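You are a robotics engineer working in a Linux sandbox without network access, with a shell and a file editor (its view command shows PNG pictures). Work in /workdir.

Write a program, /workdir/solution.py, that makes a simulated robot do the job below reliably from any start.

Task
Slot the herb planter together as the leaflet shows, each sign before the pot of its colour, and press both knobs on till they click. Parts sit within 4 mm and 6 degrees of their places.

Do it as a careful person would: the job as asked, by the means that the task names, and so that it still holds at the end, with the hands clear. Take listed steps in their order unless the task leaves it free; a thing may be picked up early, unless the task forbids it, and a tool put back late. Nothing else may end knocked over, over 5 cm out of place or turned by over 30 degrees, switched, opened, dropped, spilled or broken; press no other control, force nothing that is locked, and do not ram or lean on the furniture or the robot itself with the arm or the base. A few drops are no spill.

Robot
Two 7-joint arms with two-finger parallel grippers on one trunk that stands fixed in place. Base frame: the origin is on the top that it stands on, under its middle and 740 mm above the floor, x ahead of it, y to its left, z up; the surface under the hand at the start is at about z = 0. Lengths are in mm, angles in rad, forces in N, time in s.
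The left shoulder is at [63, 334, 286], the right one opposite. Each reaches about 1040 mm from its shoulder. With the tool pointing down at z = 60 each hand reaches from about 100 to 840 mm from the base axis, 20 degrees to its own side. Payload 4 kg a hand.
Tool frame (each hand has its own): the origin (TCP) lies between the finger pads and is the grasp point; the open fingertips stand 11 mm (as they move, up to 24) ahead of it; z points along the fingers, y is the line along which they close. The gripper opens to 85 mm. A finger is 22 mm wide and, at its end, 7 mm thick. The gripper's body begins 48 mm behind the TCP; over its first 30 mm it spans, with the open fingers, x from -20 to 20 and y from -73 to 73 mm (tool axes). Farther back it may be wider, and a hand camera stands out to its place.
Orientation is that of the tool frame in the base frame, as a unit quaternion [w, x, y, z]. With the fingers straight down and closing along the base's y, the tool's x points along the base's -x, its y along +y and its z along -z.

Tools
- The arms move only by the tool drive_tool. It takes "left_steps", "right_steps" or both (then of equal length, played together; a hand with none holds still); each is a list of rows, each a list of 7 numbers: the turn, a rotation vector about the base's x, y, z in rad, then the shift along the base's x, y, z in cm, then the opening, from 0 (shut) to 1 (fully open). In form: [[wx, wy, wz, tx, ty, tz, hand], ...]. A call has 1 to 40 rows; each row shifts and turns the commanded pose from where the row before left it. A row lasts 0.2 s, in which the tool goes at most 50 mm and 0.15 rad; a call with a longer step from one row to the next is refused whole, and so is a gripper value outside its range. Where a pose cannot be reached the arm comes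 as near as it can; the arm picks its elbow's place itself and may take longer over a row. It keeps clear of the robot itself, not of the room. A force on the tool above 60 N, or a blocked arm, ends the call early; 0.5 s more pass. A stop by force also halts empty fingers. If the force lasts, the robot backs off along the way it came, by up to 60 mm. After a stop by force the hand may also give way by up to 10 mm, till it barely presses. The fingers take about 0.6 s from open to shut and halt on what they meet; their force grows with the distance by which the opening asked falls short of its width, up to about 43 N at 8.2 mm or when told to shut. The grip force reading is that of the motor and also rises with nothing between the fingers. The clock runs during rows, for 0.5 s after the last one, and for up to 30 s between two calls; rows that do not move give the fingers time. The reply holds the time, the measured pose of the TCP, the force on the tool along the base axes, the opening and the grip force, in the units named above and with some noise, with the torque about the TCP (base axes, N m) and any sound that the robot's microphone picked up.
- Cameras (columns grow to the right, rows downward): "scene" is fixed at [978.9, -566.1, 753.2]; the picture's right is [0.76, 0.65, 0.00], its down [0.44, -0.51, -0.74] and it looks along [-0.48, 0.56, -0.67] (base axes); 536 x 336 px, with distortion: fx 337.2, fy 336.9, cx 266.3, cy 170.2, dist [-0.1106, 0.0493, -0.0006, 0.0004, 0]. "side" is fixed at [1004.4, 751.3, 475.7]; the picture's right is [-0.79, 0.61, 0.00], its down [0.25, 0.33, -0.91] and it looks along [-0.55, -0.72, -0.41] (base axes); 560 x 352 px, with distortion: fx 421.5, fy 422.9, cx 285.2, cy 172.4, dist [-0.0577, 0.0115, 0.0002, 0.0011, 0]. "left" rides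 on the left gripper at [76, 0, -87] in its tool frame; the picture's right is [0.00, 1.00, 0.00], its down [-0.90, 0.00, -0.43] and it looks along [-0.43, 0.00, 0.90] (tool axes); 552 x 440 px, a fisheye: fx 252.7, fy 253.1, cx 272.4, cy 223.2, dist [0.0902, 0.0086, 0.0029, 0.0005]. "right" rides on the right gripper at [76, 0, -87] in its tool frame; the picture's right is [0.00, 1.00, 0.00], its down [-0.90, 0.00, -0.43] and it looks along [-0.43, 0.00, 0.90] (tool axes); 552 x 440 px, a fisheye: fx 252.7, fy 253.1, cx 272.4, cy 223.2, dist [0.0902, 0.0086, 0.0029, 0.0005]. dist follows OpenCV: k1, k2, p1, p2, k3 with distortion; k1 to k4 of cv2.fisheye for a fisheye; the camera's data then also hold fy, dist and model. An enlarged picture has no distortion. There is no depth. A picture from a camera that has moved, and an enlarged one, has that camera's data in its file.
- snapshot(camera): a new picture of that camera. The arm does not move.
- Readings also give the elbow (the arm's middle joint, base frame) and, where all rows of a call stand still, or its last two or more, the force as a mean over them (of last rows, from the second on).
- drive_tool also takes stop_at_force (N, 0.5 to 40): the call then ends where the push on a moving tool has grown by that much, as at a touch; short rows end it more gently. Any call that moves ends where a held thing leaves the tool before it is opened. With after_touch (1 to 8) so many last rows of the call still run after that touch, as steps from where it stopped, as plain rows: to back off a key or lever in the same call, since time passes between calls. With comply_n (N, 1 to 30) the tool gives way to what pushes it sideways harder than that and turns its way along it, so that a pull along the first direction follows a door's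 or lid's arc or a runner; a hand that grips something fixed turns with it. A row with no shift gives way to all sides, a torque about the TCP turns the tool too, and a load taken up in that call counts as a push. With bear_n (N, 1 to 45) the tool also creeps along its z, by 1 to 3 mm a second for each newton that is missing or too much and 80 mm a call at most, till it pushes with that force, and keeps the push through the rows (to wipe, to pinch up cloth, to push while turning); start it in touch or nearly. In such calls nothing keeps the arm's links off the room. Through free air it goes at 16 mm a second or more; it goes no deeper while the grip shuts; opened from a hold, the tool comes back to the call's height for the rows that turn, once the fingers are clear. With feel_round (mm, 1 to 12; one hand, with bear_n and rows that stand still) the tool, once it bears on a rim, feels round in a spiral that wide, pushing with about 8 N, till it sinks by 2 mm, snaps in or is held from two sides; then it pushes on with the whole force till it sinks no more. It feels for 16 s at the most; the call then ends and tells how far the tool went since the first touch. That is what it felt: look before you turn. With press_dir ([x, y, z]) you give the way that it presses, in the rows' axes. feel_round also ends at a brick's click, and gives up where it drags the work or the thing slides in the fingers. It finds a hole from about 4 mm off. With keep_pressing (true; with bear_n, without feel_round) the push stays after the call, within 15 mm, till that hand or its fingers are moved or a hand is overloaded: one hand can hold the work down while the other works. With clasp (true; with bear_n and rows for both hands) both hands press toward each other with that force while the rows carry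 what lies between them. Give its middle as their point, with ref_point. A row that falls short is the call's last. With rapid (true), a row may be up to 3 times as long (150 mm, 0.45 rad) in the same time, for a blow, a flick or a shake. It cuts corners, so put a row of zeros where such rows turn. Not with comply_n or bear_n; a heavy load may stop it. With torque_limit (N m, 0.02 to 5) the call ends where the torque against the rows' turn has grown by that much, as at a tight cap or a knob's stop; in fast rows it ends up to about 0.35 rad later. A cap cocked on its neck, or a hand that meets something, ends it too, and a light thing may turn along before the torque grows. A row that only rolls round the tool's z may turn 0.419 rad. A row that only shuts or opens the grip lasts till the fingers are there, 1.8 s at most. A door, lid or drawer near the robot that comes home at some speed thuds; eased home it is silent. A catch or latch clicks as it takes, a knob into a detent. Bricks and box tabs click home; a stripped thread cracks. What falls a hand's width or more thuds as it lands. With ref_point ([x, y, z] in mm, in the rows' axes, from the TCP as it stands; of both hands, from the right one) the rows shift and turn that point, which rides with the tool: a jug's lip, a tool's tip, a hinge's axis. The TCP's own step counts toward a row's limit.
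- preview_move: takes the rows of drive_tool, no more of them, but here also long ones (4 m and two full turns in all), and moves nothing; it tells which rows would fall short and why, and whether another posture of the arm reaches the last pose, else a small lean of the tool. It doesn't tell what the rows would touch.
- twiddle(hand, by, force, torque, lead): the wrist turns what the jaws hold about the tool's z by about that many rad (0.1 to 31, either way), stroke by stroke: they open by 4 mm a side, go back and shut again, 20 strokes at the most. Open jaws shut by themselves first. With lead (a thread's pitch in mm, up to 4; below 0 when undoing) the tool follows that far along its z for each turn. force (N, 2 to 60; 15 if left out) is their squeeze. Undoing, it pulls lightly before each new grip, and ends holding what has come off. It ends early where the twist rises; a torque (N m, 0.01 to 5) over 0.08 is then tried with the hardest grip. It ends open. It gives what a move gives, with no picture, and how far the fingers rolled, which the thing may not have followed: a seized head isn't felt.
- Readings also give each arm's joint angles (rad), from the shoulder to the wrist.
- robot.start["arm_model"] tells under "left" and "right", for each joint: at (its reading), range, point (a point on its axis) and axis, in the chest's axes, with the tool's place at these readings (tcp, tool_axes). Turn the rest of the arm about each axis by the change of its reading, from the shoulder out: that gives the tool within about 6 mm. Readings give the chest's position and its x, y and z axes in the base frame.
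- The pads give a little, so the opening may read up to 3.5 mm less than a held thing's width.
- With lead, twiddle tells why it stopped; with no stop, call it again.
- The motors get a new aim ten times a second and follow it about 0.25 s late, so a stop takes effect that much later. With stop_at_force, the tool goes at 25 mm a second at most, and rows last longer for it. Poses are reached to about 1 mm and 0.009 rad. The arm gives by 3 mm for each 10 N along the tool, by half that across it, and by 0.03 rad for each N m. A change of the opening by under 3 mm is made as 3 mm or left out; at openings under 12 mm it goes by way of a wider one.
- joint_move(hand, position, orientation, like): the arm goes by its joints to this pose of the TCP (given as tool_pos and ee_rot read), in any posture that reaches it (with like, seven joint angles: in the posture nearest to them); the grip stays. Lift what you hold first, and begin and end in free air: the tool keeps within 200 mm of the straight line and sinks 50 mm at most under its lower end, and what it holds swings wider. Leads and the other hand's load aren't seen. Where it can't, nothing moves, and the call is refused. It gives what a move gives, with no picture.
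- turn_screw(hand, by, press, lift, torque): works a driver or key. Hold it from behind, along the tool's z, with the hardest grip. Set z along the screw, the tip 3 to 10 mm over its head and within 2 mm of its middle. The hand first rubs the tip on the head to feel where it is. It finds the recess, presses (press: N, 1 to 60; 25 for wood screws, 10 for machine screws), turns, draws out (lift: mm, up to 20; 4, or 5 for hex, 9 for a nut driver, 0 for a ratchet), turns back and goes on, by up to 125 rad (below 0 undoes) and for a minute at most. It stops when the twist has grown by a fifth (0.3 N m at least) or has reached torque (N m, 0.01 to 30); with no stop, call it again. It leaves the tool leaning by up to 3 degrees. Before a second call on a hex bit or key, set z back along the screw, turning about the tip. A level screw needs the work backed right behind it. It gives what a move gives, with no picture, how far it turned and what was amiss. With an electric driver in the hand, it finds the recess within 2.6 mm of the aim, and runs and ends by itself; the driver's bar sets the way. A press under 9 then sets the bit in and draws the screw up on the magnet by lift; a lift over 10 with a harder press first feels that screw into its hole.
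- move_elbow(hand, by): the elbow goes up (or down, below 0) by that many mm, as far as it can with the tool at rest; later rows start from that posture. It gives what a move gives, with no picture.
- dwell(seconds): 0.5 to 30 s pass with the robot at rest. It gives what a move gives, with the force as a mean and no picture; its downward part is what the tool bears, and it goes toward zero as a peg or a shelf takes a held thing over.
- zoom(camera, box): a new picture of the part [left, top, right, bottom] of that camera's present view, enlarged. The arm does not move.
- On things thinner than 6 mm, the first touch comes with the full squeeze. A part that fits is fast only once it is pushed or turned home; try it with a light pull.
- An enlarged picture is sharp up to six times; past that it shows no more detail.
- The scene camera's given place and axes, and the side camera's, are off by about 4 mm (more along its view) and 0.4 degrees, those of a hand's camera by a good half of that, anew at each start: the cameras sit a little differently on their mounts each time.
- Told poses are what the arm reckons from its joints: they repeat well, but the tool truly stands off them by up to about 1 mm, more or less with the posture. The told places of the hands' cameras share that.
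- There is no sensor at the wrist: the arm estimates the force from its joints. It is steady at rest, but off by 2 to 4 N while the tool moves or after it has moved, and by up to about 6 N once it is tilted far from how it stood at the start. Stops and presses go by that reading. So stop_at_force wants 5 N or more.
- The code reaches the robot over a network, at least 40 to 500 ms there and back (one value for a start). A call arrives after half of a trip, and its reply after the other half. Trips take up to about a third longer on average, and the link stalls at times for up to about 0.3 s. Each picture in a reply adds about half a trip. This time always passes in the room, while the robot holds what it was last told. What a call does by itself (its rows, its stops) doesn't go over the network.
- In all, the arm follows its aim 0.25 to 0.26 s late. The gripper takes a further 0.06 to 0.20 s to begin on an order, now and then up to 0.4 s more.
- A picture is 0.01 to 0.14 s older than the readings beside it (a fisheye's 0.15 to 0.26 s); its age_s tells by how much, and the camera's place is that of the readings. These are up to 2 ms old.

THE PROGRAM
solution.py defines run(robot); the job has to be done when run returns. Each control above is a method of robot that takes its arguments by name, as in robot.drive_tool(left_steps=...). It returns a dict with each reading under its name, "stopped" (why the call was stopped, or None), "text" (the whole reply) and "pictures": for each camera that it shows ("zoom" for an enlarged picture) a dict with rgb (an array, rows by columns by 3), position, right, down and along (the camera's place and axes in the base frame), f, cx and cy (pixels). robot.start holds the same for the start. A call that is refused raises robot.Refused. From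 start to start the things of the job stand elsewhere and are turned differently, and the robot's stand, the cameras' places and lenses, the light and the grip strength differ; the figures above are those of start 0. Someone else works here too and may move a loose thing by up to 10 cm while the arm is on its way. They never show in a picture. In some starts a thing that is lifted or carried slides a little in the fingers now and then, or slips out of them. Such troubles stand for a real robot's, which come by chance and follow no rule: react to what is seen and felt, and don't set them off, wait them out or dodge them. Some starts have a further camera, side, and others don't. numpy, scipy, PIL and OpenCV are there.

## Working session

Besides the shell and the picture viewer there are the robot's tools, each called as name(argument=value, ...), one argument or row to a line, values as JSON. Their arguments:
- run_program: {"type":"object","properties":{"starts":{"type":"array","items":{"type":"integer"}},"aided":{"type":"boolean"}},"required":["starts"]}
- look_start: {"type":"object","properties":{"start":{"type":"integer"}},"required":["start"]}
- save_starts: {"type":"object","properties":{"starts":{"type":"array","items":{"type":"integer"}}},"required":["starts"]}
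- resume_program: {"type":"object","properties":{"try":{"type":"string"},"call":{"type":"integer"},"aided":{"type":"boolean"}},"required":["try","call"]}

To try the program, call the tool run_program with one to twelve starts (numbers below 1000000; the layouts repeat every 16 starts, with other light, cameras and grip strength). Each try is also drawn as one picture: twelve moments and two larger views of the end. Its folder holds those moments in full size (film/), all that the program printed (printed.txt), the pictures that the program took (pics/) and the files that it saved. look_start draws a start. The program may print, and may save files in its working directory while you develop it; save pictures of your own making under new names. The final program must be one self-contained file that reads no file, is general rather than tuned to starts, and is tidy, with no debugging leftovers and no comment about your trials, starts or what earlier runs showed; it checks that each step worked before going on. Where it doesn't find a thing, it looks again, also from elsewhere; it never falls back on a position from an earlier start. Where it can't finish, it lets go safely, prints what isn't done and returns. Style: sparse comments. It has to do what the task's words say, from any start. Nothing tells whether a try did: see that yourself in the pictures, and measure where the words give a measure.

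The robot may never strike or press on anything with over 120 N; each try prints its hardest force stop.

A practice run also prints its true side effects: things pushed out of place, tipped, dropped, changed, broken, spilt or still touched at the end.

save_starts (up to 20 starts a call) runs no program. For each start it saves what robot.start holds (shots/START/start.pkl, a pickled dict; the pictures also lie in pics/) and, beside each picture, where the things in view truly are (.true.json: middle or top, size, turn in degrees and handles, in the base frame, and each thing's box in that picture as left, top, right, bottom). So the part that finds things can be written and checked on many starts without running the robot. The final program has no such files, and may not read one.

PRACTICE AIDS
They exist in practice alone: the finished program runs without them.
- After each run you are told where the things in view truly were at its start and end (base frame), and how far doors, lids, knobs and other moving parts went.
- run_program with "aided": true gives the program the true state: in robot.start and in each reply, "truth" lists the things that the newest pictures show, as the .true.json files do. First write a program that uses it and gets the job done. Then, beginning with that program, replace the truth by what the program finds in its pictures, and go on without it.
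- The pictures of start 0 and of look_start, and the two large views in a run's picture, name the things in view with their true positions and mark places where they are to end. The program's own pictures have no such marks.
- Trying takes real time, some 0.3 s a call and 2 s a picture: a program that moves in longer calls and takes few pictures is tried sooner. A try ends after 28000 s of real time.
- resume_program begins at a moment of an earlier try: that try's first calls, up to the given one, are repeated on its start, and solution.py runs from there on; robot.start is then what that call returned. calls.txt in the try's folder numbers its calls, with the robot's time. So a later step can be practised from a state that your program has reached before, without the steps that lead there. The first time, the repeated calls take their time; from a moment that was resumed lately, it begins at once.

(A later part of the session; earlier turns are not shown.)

run_program(
  starts=[7,8,9,10,11,12,13,14],
  aided=true,
)

```text
start 7: the program ran to its end; ended at 589 s after 460 calls; force stops 0; side effects: none; picture: runs/011_start7/film.png
truly, at the start (base frame, mm): planter floor middle [567.0, 9.0, 9.0], turned 103.0 degrees; end panel middle [487.0, 369.0, 81.0], turned 91.0 degrees; side rail middle [475.0, -303.0, 24.0], turned 98.0 degrees; end panel middle [486.0, 417.0, 81.0], turned 91.0 degrees; side rail middle [438.0, -308.0, 24.0], turned 98.0 degrees; planter deck middle [609.0, -285.0, 23.0], turned 98.0 degrees; handle bar middle [518.0, -298.0, 25.0], turned 98.0 degrees; herb pot middle [466.0, 209.0, 37.0], turned 91.0 degrees; basil sign middle [633.0, 208.0, 33.0], turned 91.0 degrees; herb pot middle [465.0, 297.0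, 37.0], turned 91.0 degrees; thyme sign middle [617.0, 280.0, 33.0], turned 91.0 degrees; herb pot middle [542.0, 254.0, 37.0], turned 91.0 degrees; sage sign middle [630.0, 352.0, 33.0], turned 91.0 degrees; locking knob middle [657.0, 437.0, 15.0], turned 12.0 degrees; locking knob middle [510.0, 461.0, 9.0], turned 176.0 degrees; pot board middle [554.0, 309.0, 14.0], turned 91.0 degrees
truly, at the end (base frame, mm): planter floor middle [567.0, 9.0, 9.0], turned 103.0 degrees; end panel middle [592.0, -98.0, 82.0], turned 103.0 degrees; side rail middle [527.0, 0.0, 42.0], turned 103.0 degrees; end panel middle [542.0, 116.0, 82.0], turned 103.0 degrees; side rail middle [607.0, 19.0, 42.0], turned 103.0 degrees; planter deck middle [567.0, 9.0, 63.0], turned 103.0 degrees; handle bar middle [567.0, 9.0, 143.0], turned 103.0 degrees; herb pot middle [577.0, -59.0, 49.0], turned 151.0 degrees; basil sign middle [613.0, -50.0, 63.0], turned 103.0 degrees; herb pot middle [561.0, 7.0, 49.0], turned 147.0 degrees; thyme sign middle [597.0, 16.0, 63.0], turned 103.0 degrees; herb pot middle [546.0, 74.0, 49.0], turned 148.0 degrees; sage sign middle [582.0, 82.0, 63.0], turned 103.0 degrees; locking knob middle [592.0, -98.0, 156.0], turned 25.0 degrees; locking knob middle [542.0, 116.0, 156.0], turned -172.0 degrees; pot board middle [554.0, 308.0, 14.0], turned 91.0 degrees
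real 812 s cpu 18 s    true seat [-0.12  0.29  0.5 ] [ 0.  0. 85.] 0

start 8: the program ran to its end; ended at 427 s after 348 calls; force stops 0; side effects: planter sign1 is still touched; picture: runs/011_start8/film.png
truly, at the start (base frame, mm): planter floor middle [505.0, -4.0, 9.0], turned 99.0 degrees; end panel middle [434.0, 377.0, 81.0], turned 90.0 degrees; side rail middle [436.0, -302.0, 24.0], turned 94.0 degrees; end panel middle [434.0, 425.0, 81.0], turned 90.0 degrees; side rail middle [398.0, -305.0, 24.0], turned 94.0 degrees; planter deck middle [571.0, -294.0, 23.0], turned 94.0 degrees; handle bar middle [479.0, -300.0, 25.0], turned 94.0 degrees; herb pot middle [410.0, 217.0, 37.0], turned 90.0 degrees; basil sign middle [576.0, 213.0, 33.0], turned 90.0 degrees; herb pot middle [410.0, 305.0, 37.0], turned 90.0 degrees; thyme sign middle [562.0, 285.0, 33.0], turned 90.0 degrees; herb pot middle [486.0, 261.0, 37.0], turned 90.0 degrees; sage sign middle [576.0, 357.0, 33.0], turned 90.0 degrees; locking knob middle [627.0, 379.0, 15.0], turned 40.0 degrees; locking knob middle [642.0, 211.0, 11.0], turned 53.0 degrees; planter leaflet middle [216.0, 18.0, 133.0], turned 89.0 degrees
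truly, at the end (base frame, mm): planter floor middle [505.0, -5.0, 9.0], turned 99.0 degrees; end panel middle [523.0, -116.0, 82.0], turned 99.0 degrees; side rail middle [465.0, -12.0, 42.0], turned 99.0 degrees; end panel middle [488.0, 101.0, 82.0], turned 99.0 degrees; side rail middle [546.0, 1.0, 42.0], turned 99.0 degrees; planter deck middle [506.0, -7.0, 63.0], turned 99.0 degrees; handle bar middle [480.0, -300.0, 25.0], turned 94.0 degrees; herb pot middle [511.0, -74.0, 49.0], turned 102.0 degrees; basil sign middle [548.0, -69.0, 63.0], turned 99.0 degrees; herb pot middle [500.0, -7.0, 49.0], turned 99.0 degrees; thyme sign middle [536.0, -5.0, 93.0], turned 98.0 degrees; herb pot middle [489.0, 60.0, 49.0], turned 100.0 degrees; sage sign middle [572.0, 356.0, 33.0], turned 89.0 degrees; locking knob middle [623.0, 377.0, 15.0], turned 39.0 degrees; locking knob middle [638.0, 210.0, 9.0], turned 54.0 degrees; planter leaflet middle [216.0, 18.0, 133.0], turned 89.0 degrees
real 616 s cpu 12 s TROUBLE the left hand did not get where it was sent

start 9: the program ran to its end; ended at 421 s after 323 calls; force stops 0; side effects: none; picture: runs/011_start9/film.png
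truly, at the start (base frame, mm): planter floor middle [574.0, -7.0, 9.0], turned 72.0 degrees; end panel middle [494.0, 365.0, 81.0], turned 90.0 degrees; side rail middle [481.0, -304.0, 24.0], turned 84.0 degrees; end panel middle [494.0, 413.0, 81.0], turned 90.0 degrees; side rail middle [443.0, -300.0, 24.0], turned 84.0 degrees; planter deck middle [616.0, -318.0, 23.0], turned 84.0 degrees; handle bar middle [524.0, -309.0, 25.0], turned 84.0 degrees; herb pot middle [472.0, 205.0, 37.0], turned 90.0 degrees; basil sign middle [638.0, 202.0, 33.0], turned 90.0 degrees; herb pot middle [471.0, 293.0, 37.0], turned 90.0 degrees; thyme sign middle [623.0, 274.0, 33.0], turned 90.0 degrees; herb pot middle [547.0, 249.0, 37.0], turned 90.0 degrees; sage sign middle [637.0, 346.0, 33.0], turned 90.0 degrees; locking knob middle [601.0, 399.0, 15.0], turned -9.0 degrees; locking knob middle [563.0, 459.0, 9.0], turned -99.0 degrees; planter leaflet middle [249.0, -50.0, 133.0], turned 75.0 degrees
truly, at the end (base frame, mm): planter floor middle [574.0, -8.0, 9.0], turned 72.0 degrees; end panel middle [539.0, -112.0, 82.0], turned 72.0 degrees; side rail middle [535.0, 5.0, 42.0], turned 72.0 degrees; end panel middle [609.0, 97.0, 82.0], turned 72.0 degrees; side rail middle [613.0, -21.0, 42.0], turned 72.0 degrees; planter deck middle [574.0, -8.0, 63.0], turned 71.0 degrees; handle bar middle [523.0, -309.0, 25.0], turned 84.0 degrees; herb pot middle [547.0, -70.0, 49.0], turned 121.0 degrees; basil sign middle [581.0, -82.0, 63.0], turned 71.0 degrees; herb pot middle [568.0, -5.0, 49.0], turned 117.0 degrees; thyme sign middle [608.0, -3.0, 83.0], turned 71.0 degrees; herb pot middle [590.0, 59.0, 49.0], turned 71.0 degrees; sage sign middle [636.0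, 346.0, 33.0], turned 90.0 degrees; locking knob middle [600.0, 399.0, 15.0], turned -9.0 degrees; locking knob middle [563.0, 459.0, 9.0], turned -99.0 degrees; rail board middle [555.0, -312.0, 10.0], turned 84.0 degrees
real 595 s cpu 11 s TROUBLE stuck

start 10: the program ran to its end; ended at 465 s after 310 calls; force stops 0; side effects: none; picture: runs/011_start10/film.png
truly, at the start (base frame, mm): planter floor middle [513.0, 37.0, 9.0], turned 92.0 degrees; end panel middle [434.0, 377.0, 81.0], turned 90.0 degrees; side rail middle [449.0, -262.0, 24.0], turned 88.0 degrees; end panel middle [434.0, 425.0, 81.0], turned 90.0 degrees; side rail middle [411.0, -261.0, 24.0], turned 88.0 degrees; planter deck middle [584.0, -266.0, 23.0], turned 88.0 degrees; handle bar middle [492.0, -263.0, 25.0], turned 88.0 degrees; herb pot middle [410.0, 217.0, 37.0], turned 90.0 degrees; basil sign middle [576.0, 213.0, 33.0], turned 90.0 degrees; herb pot middle [410.0, 305.0, 37.0], turned 90.0 degrees; thyme sign middle [562.0, 285.0, 33.0], turned 90.0 degrees; herb pot middle [486.0, 261.0, 37.0], turned 90.0 degrees; sage sign middle [576.0, 357.0, 33.0], turned 90.0 degrees; locking knob middle [437.0, 461.0, 11.0], turned -8.0 degrees; locking knob middle [608.0, 433.0, 15.0], turned 31.0 degrees; planter leaflet middle [181.0, 65.0, 133.0], turned 90.0 degrees
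truly, at the end (base frame, mm): planter floor middle [513.0, 37.0, 9.0], turned 92.0 degrees; end panel middle [517.0, -73.0, 82.0], turned 92.0 degrees; side rail middle [472.0, 36.0, 42.0], turned 92.0 degrees; end panel middle [509.0, 147.0, 82.0], turned 92.0 degrees; side rail middle [427.0, -264.0, 21.0], turned 88.0 degrees; planter deck middle [514.0, 37.0, 63.0], turned 92.0 degrees; handle bar middle [492.0, -263.0, 25.0], turned 88.0 degrees; herb pot middle [511.0, -31.0, 49.0], turned 143.0 degrees; basil sign middle [548.0, -45.0, 83.0], turned 92.0 degrees; herb pot middle [507.0, 37.0, 49.0], turned 136.0 degrees; thyme sign middle [562.0, 285.0, 33.0], turned 90.0 degrees; herb pot middle [505.0, 105.0, 49.0], turned 136.0 degrees; sage sign middle [576.0, 357.0, 33.0], turned 90.0 degrees; locking knob middle [437.0, 461.0, 11.0], turned -8.0 degrees; locking knob middle [608.0, 433.0, 15.0], turned 31.0 degrees; rail board middle [525.0, -264.0, 10.0], turned 88.0 degrees
real 593 s cpu 9 s TROUBLE stuck

start 11: the program ran to its end; ended at 546 s after 403 calls; force stops 0; side effects: none; picture: runs/011_start11/film.png
truly, at the start (base frame, mm): planter floor middle [511.0, 37.0, 9.0], turned 89.0 degrees; end panel middle [434.0, 377.0, 81.0], turned 90.0 degrees; side rail middle [442.0, -297.0, 24.0], turned 86.0 degrees; end panel middle [434.0, 425.0, 81.0], turned 90.0 degrees; side rail middle [405.0, -294.0, 24.0], turned 86.0 degrees; planter deck middle [577.0, -305.0, 23.0], turned 86.0 degrees; handle bar middle [485.0, -299.0, 25.0], turned 86.0 degrees; herb pot middle [410.0, 217.0, 37.0], turned 90.0 degrees; basil sign middle [576.0, 213.0, 33.0], turned 90.0 degrees; herb pot middle [410.0, 305.0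, 37.0], turned 90.0 degrees; thyme sign middle [562.0, 285.0, 33.0], turned 90.0 degrees; herb pot middle [486.0, 261.0, 37.0], turned 90.0 degrees; sage sign middle [576.0, 357.0, 33.0], turned 90.0 degrees; locking knob middle [591.0, 456.0, 12.0], turned 84.0 degrees; locking knob middle [652.0, 437.0, 9.0], turned -147.0 degrees; planter leaflet middle [229.0, 2.0, 133.0], turned 97.0 degrees
truly, at the end (base frame, mm): planter floor middle [511.0, 37.0, 9.0], turned 89.0 degrees; end panel middle [509.0, -72.0, 82.0], turned 89.0 degrees; side rail middle [470.0, 38.0, 42.0], turned 89.0 degrees; end panel middle [513.0, 148.0, 82.0], turned 89.0 degrees; side rail middle [552.0, 37.0, 42.0], turned 89.0 degrees; planter deck middle [511.0, 38.0, 63.0], turned 89.0 degrees; handle bar middle [511.0, 38.0, 143.0], turned 89.0 degrees; herb pot middle [504.0, -30.0, 49.0], turned 135.0 degrees; basil sign middle [541.0, -31.0, 63.0], turned 89.0 degrees; herb pot middle [505.0, 38.0, 49.0], turned 134.0 degrees; thyme sign middle [542.0, 37.0, 63.0], turned 88.0 degrees; herb pot middle [507.0, 106.0, 49.0], turned 134.0 degrees; sage sign middle [543.0, 105.0, 63.0], turned 89.0 degrees; locking knob middle [590.0, 456.0, 12.0], turned 83.0 degrees; locking knob middle [652.0, 437.0, 9.0], turned -147.0 degrees; pot board middle [500.0, 315.0, 14.0], turned 90.0 degrees
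real 705 s cpu 15 s TROUBLE the left hand did not get where it was sent

start 12: the program ran to its end; ended at 602 s after 449 calls; force stops 0; side effects: none; picture: runs/011_start12/film.png
truly, at the start (base frame, mm): planter floor middle [413.0, 30.0, 9.0], turned 93.0 degrees; end panel middle [384.0, 383.0, 81.0], turned 86.0 degrees; side rail middle [381.0, -257.0, 24.0], turned 89.0 degrees; end panel middle [387.0, 431.0, 81.0], turned 86.0 degrees; side rail middle [343.0, -256.0, 24.0], turned 89.0 degrees; planter deck middle [516.0, -259.0, 23.0], turned 89.0 degrees; handle bar middle [424.0, -258.0, 25.0], turned 89.0 degrees; herb pot middle [350.0, 225.0, 37.0], turned 86.0 degrees; basil sign middle [515.0, 210.0, 33.0], turned 86.0 degrees; herb pot middle [355.0, 312.0, 37.0], turned 86.0 degrees; thyme sign middle [506.0, 282.0, 33.0], turned 86.0 degrees; herb pot middle [428.0, 263.0, 37.0], turned 86.0 degrees; sage sign middle [525.0, 353.0, 33.0], turned 86.0 degrees; locking knob middle [550.0, 430.0, 15.0], turned 14.0 degrees; locking knob middle [466.0, 376.0, 15.0], turned 162.0 degrees; planter leaflet middle [174.0, -46.0, 133.0], turned 91.0 degrees
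truly, at the end (base frame, mm): planter floor middle [413.0, 30.0, 9.0], turned 93.0 degrees; end panel middle [418.0, -80.0, 82.0], turned 93.0 degrees; side rail middle [372.0, 28.0, 42.0], turned 93.0 degrees; end panel middle [408.0, 140.0, 82.0], turned 93.0 degrees; side rail middle [454.0, 32.0, 42.0], turned 93.0 degrees; planter deck middle [413.0, 30.0, 63.0], turned 93.0 degrees; handle bar middle [413.0, 30.0, 143.0], turned 93.0 degrees; herb pot middle [411.0, -38.0, 49.0], turned 134.0 degrees; basil sign middle [448.0, -36.0, 63.0], turned 93.0 degrees; herb pot middle [407.0, 30.0, 49.0], turned 133.0 degrees; thyme sign middle [444.0, 31.0, 63.0], turned 93.0 degrees; herb pot middle [404.0, 97.0, 49.0], turned 133.0 degrees; sage sign middle [441.0, 99.0, 63.0], turned 93.0 degrees; locking knob middle [418.0, -80.0, 156.0], turned 92.0 degrees; locking knob middle [408.0, 139.0, 156.0], turned 163.0 degrees; pot board middle [451.0, 319.0, 14.0], turned 85.0 degrees
real 834 s cpu 19 s    true seat [-0.89 -0.71  0.5 ] [ 0.  0. 70.] 0

start 13: the program ran to its end; ended at 635 s after 460 calls; force stops 0; side effects: none; picture: runs/011_start13/film.png
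truly, at the start (base frame, mm): planter floor middle [565.0, 30.0, 9.0], turned 93.0 degrees; end panel middle [426.0, 388.0, 81.0], turned 89.0 degrees; side rail middle [431.0, -272.0, 24.0], turned 88.0 degrees; end panel middle [427.0, 436.0, 81.0], turned 89.0 degrees; side rail middle [393.0, -271.0, 24.0], turned 88.0 degrees; planter deck middle [567.0, -276.0, 23.0], turned 88.0 degrees; handle bar middle [474.0, -273.0, 25.0], turned 88.0 degrees; herb pot middle [401.0, 228.0, 37.0], turned 89.0 degrees; basil sign middle [567.0, 222.0, 33.0], turned 89.0 degrees; herb pot middle [401.0, 316.0, 37.0], turned 89.0 degrees; thyme sign middle [553.0, 294.0, 33.0], turned 89.0 degrees; herb pot middle [477.0, 271.0, 37.0], turned 89.0 degrees; sage sign middle [568.0, 366.0, 33.0], turned 89.0 degrees; locking knob middle [552.0, 435.0, 15.0], turned -133.0 degrees; locking knob middle [640.0, 458.0, 9.0], turned -26.0 degrees; planter leaflet middle [183.0, -24.0, 133.0], turned 91.0 degrees
truly, at the end (base frame, mm): planter floor middle [565.0, 30.0, 9.0], turned 93.0 degrees; end panel middle [571.0, -80.0, 82.0], turned 93.0 degrees; side rail middle [524.0, 28.0, 42.0], turned 93.0 degrees; end panel middle [558.0, 139.0, 82.0], turned 93.0 degrees; side rail middle [606.0, 32.0, 42.0], turned 93.0 degrees; planter deck middle [565.0, 30.0, 63.0], turned 93.0 degrees; handle bar middle [565.0, 30.0, 143.0], turned 93.0 degrees; herb pot middle [563.0, -39.0, 49.0], turned 136.0 degrees; basil sign middle [600.0, -36.0, 63.0], turned 93.0 degrees; herb pot middle [559.0, 29.0, 49.0], turned 137.0 degrees; thyme sign middle [596.0, 32.0, 63.0], turned 94.0 degrees; herb pot middle [556.0, 97.0, 49.0], turned 138.0 degrees; sage sign middle [592.0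, 99.0, 63.0], turned 94.0 degrees; locking knob middle [571.0, -80.0, 156.0], turned 93.0 degrees; locking knob middle [558.0, 139.0, 156.0], turned -24.0 degrees; pot board middle [492.0, 329.0, 14.0], turned 88.0 degrees
real 861 s cpu 18 s    true seat [-0.78  1.29  0.5 ] [  -0.   -0. -117.] 0

start 14: the program ran to its end; ended at 483 s after 390 calls; force stops 0; side effects: none; picture: runs/011_start14/film.png
truly, at the start (base frame, mm): planter floor middle [495.0, 16.0, 9.0], turned 119.0 degrees; end panel middle [440.0, 379.0, 81.0], turned 91.0 degrees; side rail middle [444.0, -281.0, 24.0], turned 84.0 degrees; end panel middle [440.0, 427.0, 81.0], turned 91.0 degrees; side rail middle [407.0, -277.0, 24.0], turned 84.0 degrees; planter deck middle [579.0, -294.0, 23.0], turned 84.0 degrees; handle bar middle [487.0, -285.0, 25.0], turned 84.0 degrees; herb pot middle [418.0, 218.0, 37.0], turned 91.0 degrees; basil sign middle [584.0, 216.0, 33.0], turned 91.0 degrees; herb pot middle [417.0, 306.0, 37.0], turned 91.0 degrees; thyme sign middle [569.0, 288.0, 33.0], turned 91.0 degrees; herb pot middle [494.0, 263.0, 37.0], turned 91.0 degrees; sage sign middle [583.0, 360.0, 33.0], turned 91.0 degrees; locking knob middle [632.0, 456.0, 12.0], turned -37.0 degrees; locking knob middle [536.0, 393.0, 15.0], turned -138.0 degrees; pot board middle [507.0, 317.0, 14.0], turned 91.0 degrees
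truly, at the end (base frame, mm): planter floor middle [495.0, 16.0, 9.0], turned 119.0 degrees; end panel middle [549.0, -80.0, 82.0], turned 119.0 degrees; side rail middle [460.0, -3.0, 42.0], turned 119.0 degrees; end panel middle [442.0, 113.0, 82.0], turned 119.0 degrees; side rail middle [531.0, 37.0, 42.0], turned 119.0 degrees; planter deck middle [496.0, 17.0, 63.0], turned 119.0 degrees; handle bar middle [495.0, 17.0, 143.0], turned 119.0 degrees; herb pot middle [524.0, -46.0, 49.0], turned 166.0 degrees; basil sign middle [556.0, -28.0, 63.0], turned 120.0 degrees; herb pot middle [491.0, 13.0, 49.0], turned 166.0 degrees; thyme sign middle [523.0, 31.0, 63.0], turned 119.0 degrees; herb pot middle [458.0, 73.0, 49.0], turned 165.0 degrees; sage sign middle [490.0, 91.0, 63.0], turned 119.0 degrees; locking knob middle [631.0, 456.0, 12.0], turned -40.0 degrees; locking knob middle [534.0, 393.0, 15.0], turned -138.0 degrees; pot board middle [504.0, 317.0, 14.0], turned 90.0 degrees
real 671 s cpu 15 s TROUBLE the left hand did not get where it was sent
```

```bash
cd /workdir; python3 dev/events.py 11 | grep -v "sign slid \[.* \(9\|10\|11\)\] . . mv \[0 0 0\]"; head -n 2 runs/011_start7/out.txt; grep -A14 "== knob" runs/011_start7/out.txt | cut -c1-260 | head -30; grep -h "press\|grip 2[0-4]" runs/011_*/out.txt; grep -h "^floor" runs/011_*/out.txt
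```

```text
== 011_start7 588.0    true seat [-0.12  0.29  0.5 ] [ 0.  0. 85.] 0
  49 t65 3:end panel MOVED [486. 418.  81.] [487. 415.  81.] 91.0 91.0 2 L [487.2, 369.8, 120.2] R [489.7, -309.6, 319.8]
  78 t109 3:end panel slid [ 0  1 -1] 2 0 mv [  56 -299   -1] 
  183 t234 5:planter deck slid [-1  1 78] 0 0 mv [0 0 0] [566.   9.  63.]
  407 t524 13:locking knob slid [ 1 -1  0] 0 2 mv [ -2  -3 -21] 
  418 t535 6:handle bar MOVED [567.   9. 143.] [568.   5. 143.] 103.0 103.0 1 L [592.3, -102.6, 173.1] R [489.3, -310.1, 319.6]
  421 t540 1:end panel slid [2 1 1] 2 0 mv [0 1 1] 
  421 t540 3:end panel MOVED [543. 113.  86.] [542. 116.  82.] 103.0 103.0 0 L [592.8, -103.1, 171.1] R [489.6, -310.1, 319.3]
  421 t540 6:handle bar MOVED [568.   3. 144.] [567.   9. 143.] 103.0 103.0 0 L [592.8, -103.1, 171.1] R [489.6, -310.1, 319.3]
  421 t540 13:locking knob slid [5 1 0] 2 0 mv [0 1 1] 
  436 t565 14:locking knob slid [ 1 -1  0] 0 3 mv [  33 -342   -1] 
  442 t569 14:locking knob slid [1 0 0] 3 1 mv [ -1  -3 -22] 
  455 t584 6:handle bar MOVED [568.   6. 142.] [567.   9. 143.] 103.0 103.0 0 L [543.0, 112.2, 170.9] R [489.6, -310.1, 319.3]
  455 t584 13:locking knob MOVED [ 592. -102.  156.] [592. -98. 156.] 25.0 25.0 0 L [543.0, 112.2, 170.9] R [489.6, -310.1, 319.3]
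  455 t584 14:locking knob slid [2 0 0] 1 0 mv [0 1 0] 
== 011_start8 427.3 TROUBLE the left hand did not get where it was sent
  49 t60 3:end panel MOVED [434. 426.  81.] [435. 422.  81.] 90.0 90.0 2 L [434.6, 377.1, 120.6] R [489.9, -310.3, 319.7]
  52 t71 1:end panel slid [1 1 4] 1 1 mv [  88 -493  -87] 
  84 t108 3:end panel slid [0 0 1] 2 0 mv [  53 -320   -1] 
  112 t146 2:side rail slid [0 0 4] 0 0 mv [   0    0 -105] 
  144 t177 4:side rail LOST [  1   2 142] 1 0 mv [ -1   0 117] [ 399. -304.   24.]
  165 t213 4:side rail slid [1 0 3] 0 0 mv [   0    0 -104] 
  233 t292 7:herb pot slid [ 0  0 -3] 0 0 mv [ -3   2 -22] 
  239 t299 7:herb pot slid [0 0 4] 0 0 mv [0 0 0] 
  318 t393 8:basil sign slid [0 0 0] 1 3 mv [ 0  2 -1] 
  320 t396 8:basil sign slid [-2  1 29] 3 0 mv [0 0 0] 
  340 t422 10:thyme sign slid [1 0 0] 0 6 mv [  0   1 -19] 
  345 t424 3:end panel MOVED [487. 105.  82.] [488. 101.  82.] 99.0 99.0 2 L [534.7, -0.9, 124.2] R [489.7, -310.0, 320.0]
  345 t424 5:planter deck slid [ 2 -1 -6] 0 0 mv [ 0 -1 -5] 
  345 t424 10:thyme sign slid [0 0 0] 6 10 mv [ 0 -1 -5] 
== 011_start9 420.7 TROUBLE stuck
  52 t76 1:end panel slid [0 0 6] 0 0 mv [  45 -477 -110] 
  78 t110 3:end panel slid [0 0 1] 2 0 mv [ 115 -314    0] 
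  84 t116 3:end panel slid [-1  0  3] 0 0 mv [  0   0 -21] 
  205 t273 7:herb pot slid [-1  1  2] 0 1 mv [  1   1 -21] 
  252 t338 11:herb pot slid [-1  1  4] 0 1 mv [  43 -190    0] 
  285 t379 8:basil sign slid [0 0 1] 0 5 mv [  0   0 -18] 
  290 t382 8:basil sign slid [-1  0 -1] 5 1 mv [ 0 -1 -4] 
  312 t413 10:thyme sign slid [-1  0  0] 0 2 mv [  1  -1 -18] 
  319 t419 10:thyme sign slid [17  0 10] 3 46 mv [-1  0  0] 
== 011_start10 463.8 TROUBLE stuck
  141 t212 4:side rail LOST [ -3  19 183] 1 90 mv [ -1   0 155] [ 427. -264.   21.]
  195 t297 7:herb pot LOST [ 0 -1 80] 0 0 mv [ 0  0 55] [411. 217.  37.]
  214 t328 7:herb pot slid [0 0 3] 0 0 mv [ -1   0 154] 
  300 t456 8:basil sign slid [0 0 0] 1 6 mv [  0  -3 -18] 
  306 t462 8:basil sign slid [-14   1   8] 6 46 mv [0 0 0] 
== 011_start11 545.7 TROUBLE the left hand did not get where it was sent
  49 t68 3:end panel MOVED [434. 426.  81.] [435. 422.  81.] 90.0 90.0 2 L [435.4, 376.9, 121.0] R [490.1, -309.8, 319.9]
  78 t113 3:end panel slid [0 0 0] 2 0 mv [  80 -275    0] 
  295 t405 8:basil sign slid [0 0 0] 0 2 mv [  0  -2 -18] 
  321 t439 10:thyme sign slid [0 0 0] 0 4 mv [ -1  -4 -20] 
  350 t476 12:sage sign slid [-1  0  0] 0 2 mv [ -1  -2 -20] 
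  355 t480 12:sage sign slid [ 0 -1  0] 2 0 mv [ 1  2 -3] 
== 011_start12 600.9    true seat [-0.89 -0.71  0.5 ] [ 0.  0. 70.] 0
  49 t68 3:end panel MOVED [387. 431.  81.] [388. 428.  81.] 86.0 86.0 2 L [385.2, 382.8, 120.9] R [489.7, -309.1, 320.1]
  50 t70 3:end panel slid [-1 -3 24] 2 0 mv [ 0  0 24] 
  51 t73 1:end panel slid [0 0 3] 0 0 mv [  0   0 154] 
  284 t385 8:basil sign slid [ 0  0 -1] 0 2 mv [  0  -3 -21] 
  289 t388 8:basil sign slid [0 0 0] 2 0 mv [ 1  3 -2] 
  316 t425 10:thyme sign slid [0 0 0] 0 2 mv [  0  -2 -20] 
  336 t453 12:sage sign slid [0 1 5] 0 0 mv [ -85 -253    0] 
  392 t526 13:locking knob MOVED [550. 430.  15.] [550. 436.  15.] 14.0 47.0 1 L [550.0, 429.8, 34.4] R [489.1, -310.3, 319.9]
  392 t526 14:locking knob MOVED [466. 376.  15.] [473. 378.  15.] 162.0 160.0 0 L [550.0, 429.8, 34.4] R [489.1, -310.3, 319.9]
  411 t553 6:handle bar MOVED [414.  25. 145.] [413.  30. 143.] 93.0 93.0 0 L [423.3, -88.6, 170.8] R [489.1, -310.3, 319.9]
  411 t553 13:locking knob slid [3 3 0] 2 0 mv [-1  1  1] 
  444 t597 6:handle bar MOVED [414.  27. 142.] [413.  30. 143.] 93.0 93.0 0 L [407.7, 135.7, 170.6] R [489.1, -310.3, 319.9]
== 011_start13 634.0    true seat [-0.78  1.29  0.5 ] [  -0.   -0. -117.] 0
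  328 t454 10:thyme sign slid [0 0 0] 0 3 mv [  1  -4 -20] 
  424 t586 1:end panel slid [ 0 -1  0] 2 0 mv [-1  1  0] 
  424 t586 6:handle bar MOVED [566.  25. 143.] [565.  30. 143.] 93.0 93.0 0 L [572.3, -84.1, 171.4] R [489.9, -309.4, 320.6]
  424 t586 13:locking knob slid [-3 -3 -1] 2 0 mv [-1  1  0] 
  445 t618 14:locking knob slid [-1  1  0] 0 3 mv [  0   0 -20] 
  455 t630 13:locking knob MOVED [572. -83. 157.] [571. -80. 156.] 93.0 93.0 0 L [560.4, 137.2, 170.9] R [489.9, -309.4, 320.6]
  455 t630 14:locking knob slid [3 0 0] 1 0 mv [0 0 1] 
== 011_start14 483.1 TROUBLE the left hand did not get where it was sent
  287 t359 8:basil sign slid [0 0 0] 0 3 mv [  2  -2 -21] 
  315 t392 10:thyme sign slid [0 0 0] 0 3 mv [  2  -3 -20] 
  341 t423 12:sage sign slid [0 0 0] 0 3 mv [  2  -2 -20] 
{'stopped': None, 'text': 'left hand would fall short: row 2, 3, 7 (row 2: joint 4 at its end (1 is at the shoulder); short by 335.0 mm and 0.0 rad; no clear posture reaches the last pose from here)', 'left hand would fall short': 'row 2, 3, 7 (row 2: joint 4 at its end (1 is at the shoulder); short by 335.0 mm and 0.0 rad; no clear posture reaches the last pose from here)'}
{'stopped': None, 'text': 'every row is in reach', 'every row is in reach': ''}
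== knob 492.9 390
   pick [656.88 436.25   6.02] yaw 89.99 up [0.12 0.08] true [656.  437.    6.5] 0 [0.76 0.66 0.88]
   grip 21.6 [-1.   0.3  1.4]
   ag [0.78 0.79 0.43 0.37]
   dH [ 0.33  0.08 -0.43] [ 1.38  0.02 -0.28] dE [-1.79  0.79  0.08] [ 0.    0.   -0.05]
   ag [0.81 0.79 0.44 0.49]
   dH [-0.47 -0.24 -0.05] [-0.62  0.53  0.02] dE [ 0.21  0.64 -0.11] [0.   0.   0.01]
   aligned 4 0.28027780490037946
   in True 1.3 [-1.5  1.2  7.4]
   press 15 1.2 [-1.4  1.5 14.5] False None
   press 30 -0.3 [-3.9  1.5 29.6] False None
   press 45 -2.9 [-4.7  0.4 44.2] False None
   after [-4.7  0.5 44.2]
   true seat [ 0.12 -0.29  0.5 ] [  0.   0. -78.] 0
== knob 543.5 426
   pick [510.52 460.77  -0.71] yaw 90.04 up [-0.46 -2.8 ] true [510.  461.    0.5] 0 [0.63 0.68 0.5 ]
   grip 22.0 [-1.8  1.7  1.4]
   ag [0.83 0.84 0.5  0.28]
   dH [-0.04 -0.84  0.43] [1.44 3.09 0.09] dE [-0.55  0.18  0.35] [0.  0.  0.1]
   ag [0.78 0.84 0.48 0.55]
   dH [-0.09  0.35  0.64] [-0.91  1.11  0.11] dE [0.29 0.32 0.01] [ 0.    0.   -0.02]
   aligned 3 0.39944437199323723
   in True 1.4 [-2.   1.6  6.8]
   press 15 1.3 [-4.3  1.3 14.8] False None
   press 30 -0.0 [-6.6  0.5 29.3] False None
   press 45 -2.3 [-10.8   1.3  45.7] False None
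   after [-10.7   1.2  45.9]
   true seat [-0.12  0.29  0.5 ] [ 0.  0. 85.] 0
   grip 22.0 [-2.8 -0.9  1.4]
   press 15 0.1 [-1.7 -0.5 14.8] False None
   press 30 -4.3 [-4.4 -0.1 30. ] False None
   press 45 -4.9 [-5.8  0.6 46.1] False None
   grip 22.0 [ 0.8  1.4 -1.1]
   press 15 0.6 [-3.3  0.3 14.2] False None
   press 30 -2.4 [-5.4  0.8 28.4] False None
   press 45 -2.8 [-10.1   1.6  45. ] False None
   grip 21.9 [ 1.3 -0.1  8.3]
   press 15 -0.0 [-3.5  2.  14.3] False None
   press 30 -5.6 [-4.3  0.3 25.1] False None
   press 45 -7.1 [-8.7  0.9 43.9] False None
   grip 21.9 [-1.8  0.4  7.2]
   press 15 0.5 [-2.2  1.3 15.8] False None
   press 30 -5.7 [-4.5  1.  26. ] False None
   press 45 -7.5 [-9.2  1.8 45.7] False None
   grip 21.6 [-1.   0.3  1.4]
   press 15 1.2 [-1.4  1.5 14.5] False None
   press 30 -0.3 [-3.9  1.5 29.6] False None
   press 45 -2.9 [-4.7  0.4 44.2] False None
   grip 22.0 [-1.8  1.7  1.4]
   press 15 1.3 [-4.3  1.3 14.8] False None
   press 30 -0.0 [-6.6  0.5 29.3] False None
   press 45 -2.3 [-10.8   1.3  45.7] False None
floor [512.72  35.73  -0.  ] yaw 91.59 up [ 0. -0.] [0.96 0.91 0.76 0.75 0.88 0.95 0.96 0.89 0.76 0.76 0.88 0.96 0.71 0.9 ]
floor [511.22  37.01  -0.  ] yaw 88.87 up [0. 0.] [0.58 0.   0.   0.   0.89 0.75 0.97 0.89 0.77 0.77 0.91 0.97 0.97 0.78]
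floor [413.51  30.3   -0.  ] yaw 93.05 up [0. 0.] [0.97 0.92 0.78 0.77 0.9  0.98 0.96 0.87 0.76 0.77 0.88 0.96 0.92 0.93]
floor [565.   29.4  -0. ] yaw 92.96 up [ 0. -0.] [0.   0.   0.   0.   0.   0.   0.94 0.87 0.75 0.75 0.88 0.96 0.87 0.81]
floor [493.45  15.56  -0.  ] yaw 119.14 up [0. 0.] [0.96 0.88 0.75 0.75 0.9  0.97 0.93 0.9  0.91 0.95 0.89 0.93 0.76 0.76]
floor [567.81  10.5   -0.  ] yaw 102.96 up [ 0. -0.] [0.96 0.89 0.78 0.77 0.89 0.97 0.95 0.88 0.89 0.95 0.89 0.96 0.84 0.85]
floor [506.11  -6.25   0.  ] yaw 99.32 up [0. 0.] [0.91 0.86 0.73 0.73 0.85 0.93 0.02 0.05 0.26 0.27 0.01 0.07 0.67 0.82]
floor [573.23  -6.84  -0.  ] yaw 71.59 up [-0.  0.] [0.95 0.9  0.92 0.89 0.89 0.96 0.93 0.9  0.75 0.77 0.88 0.97 0.72 0.82]
```

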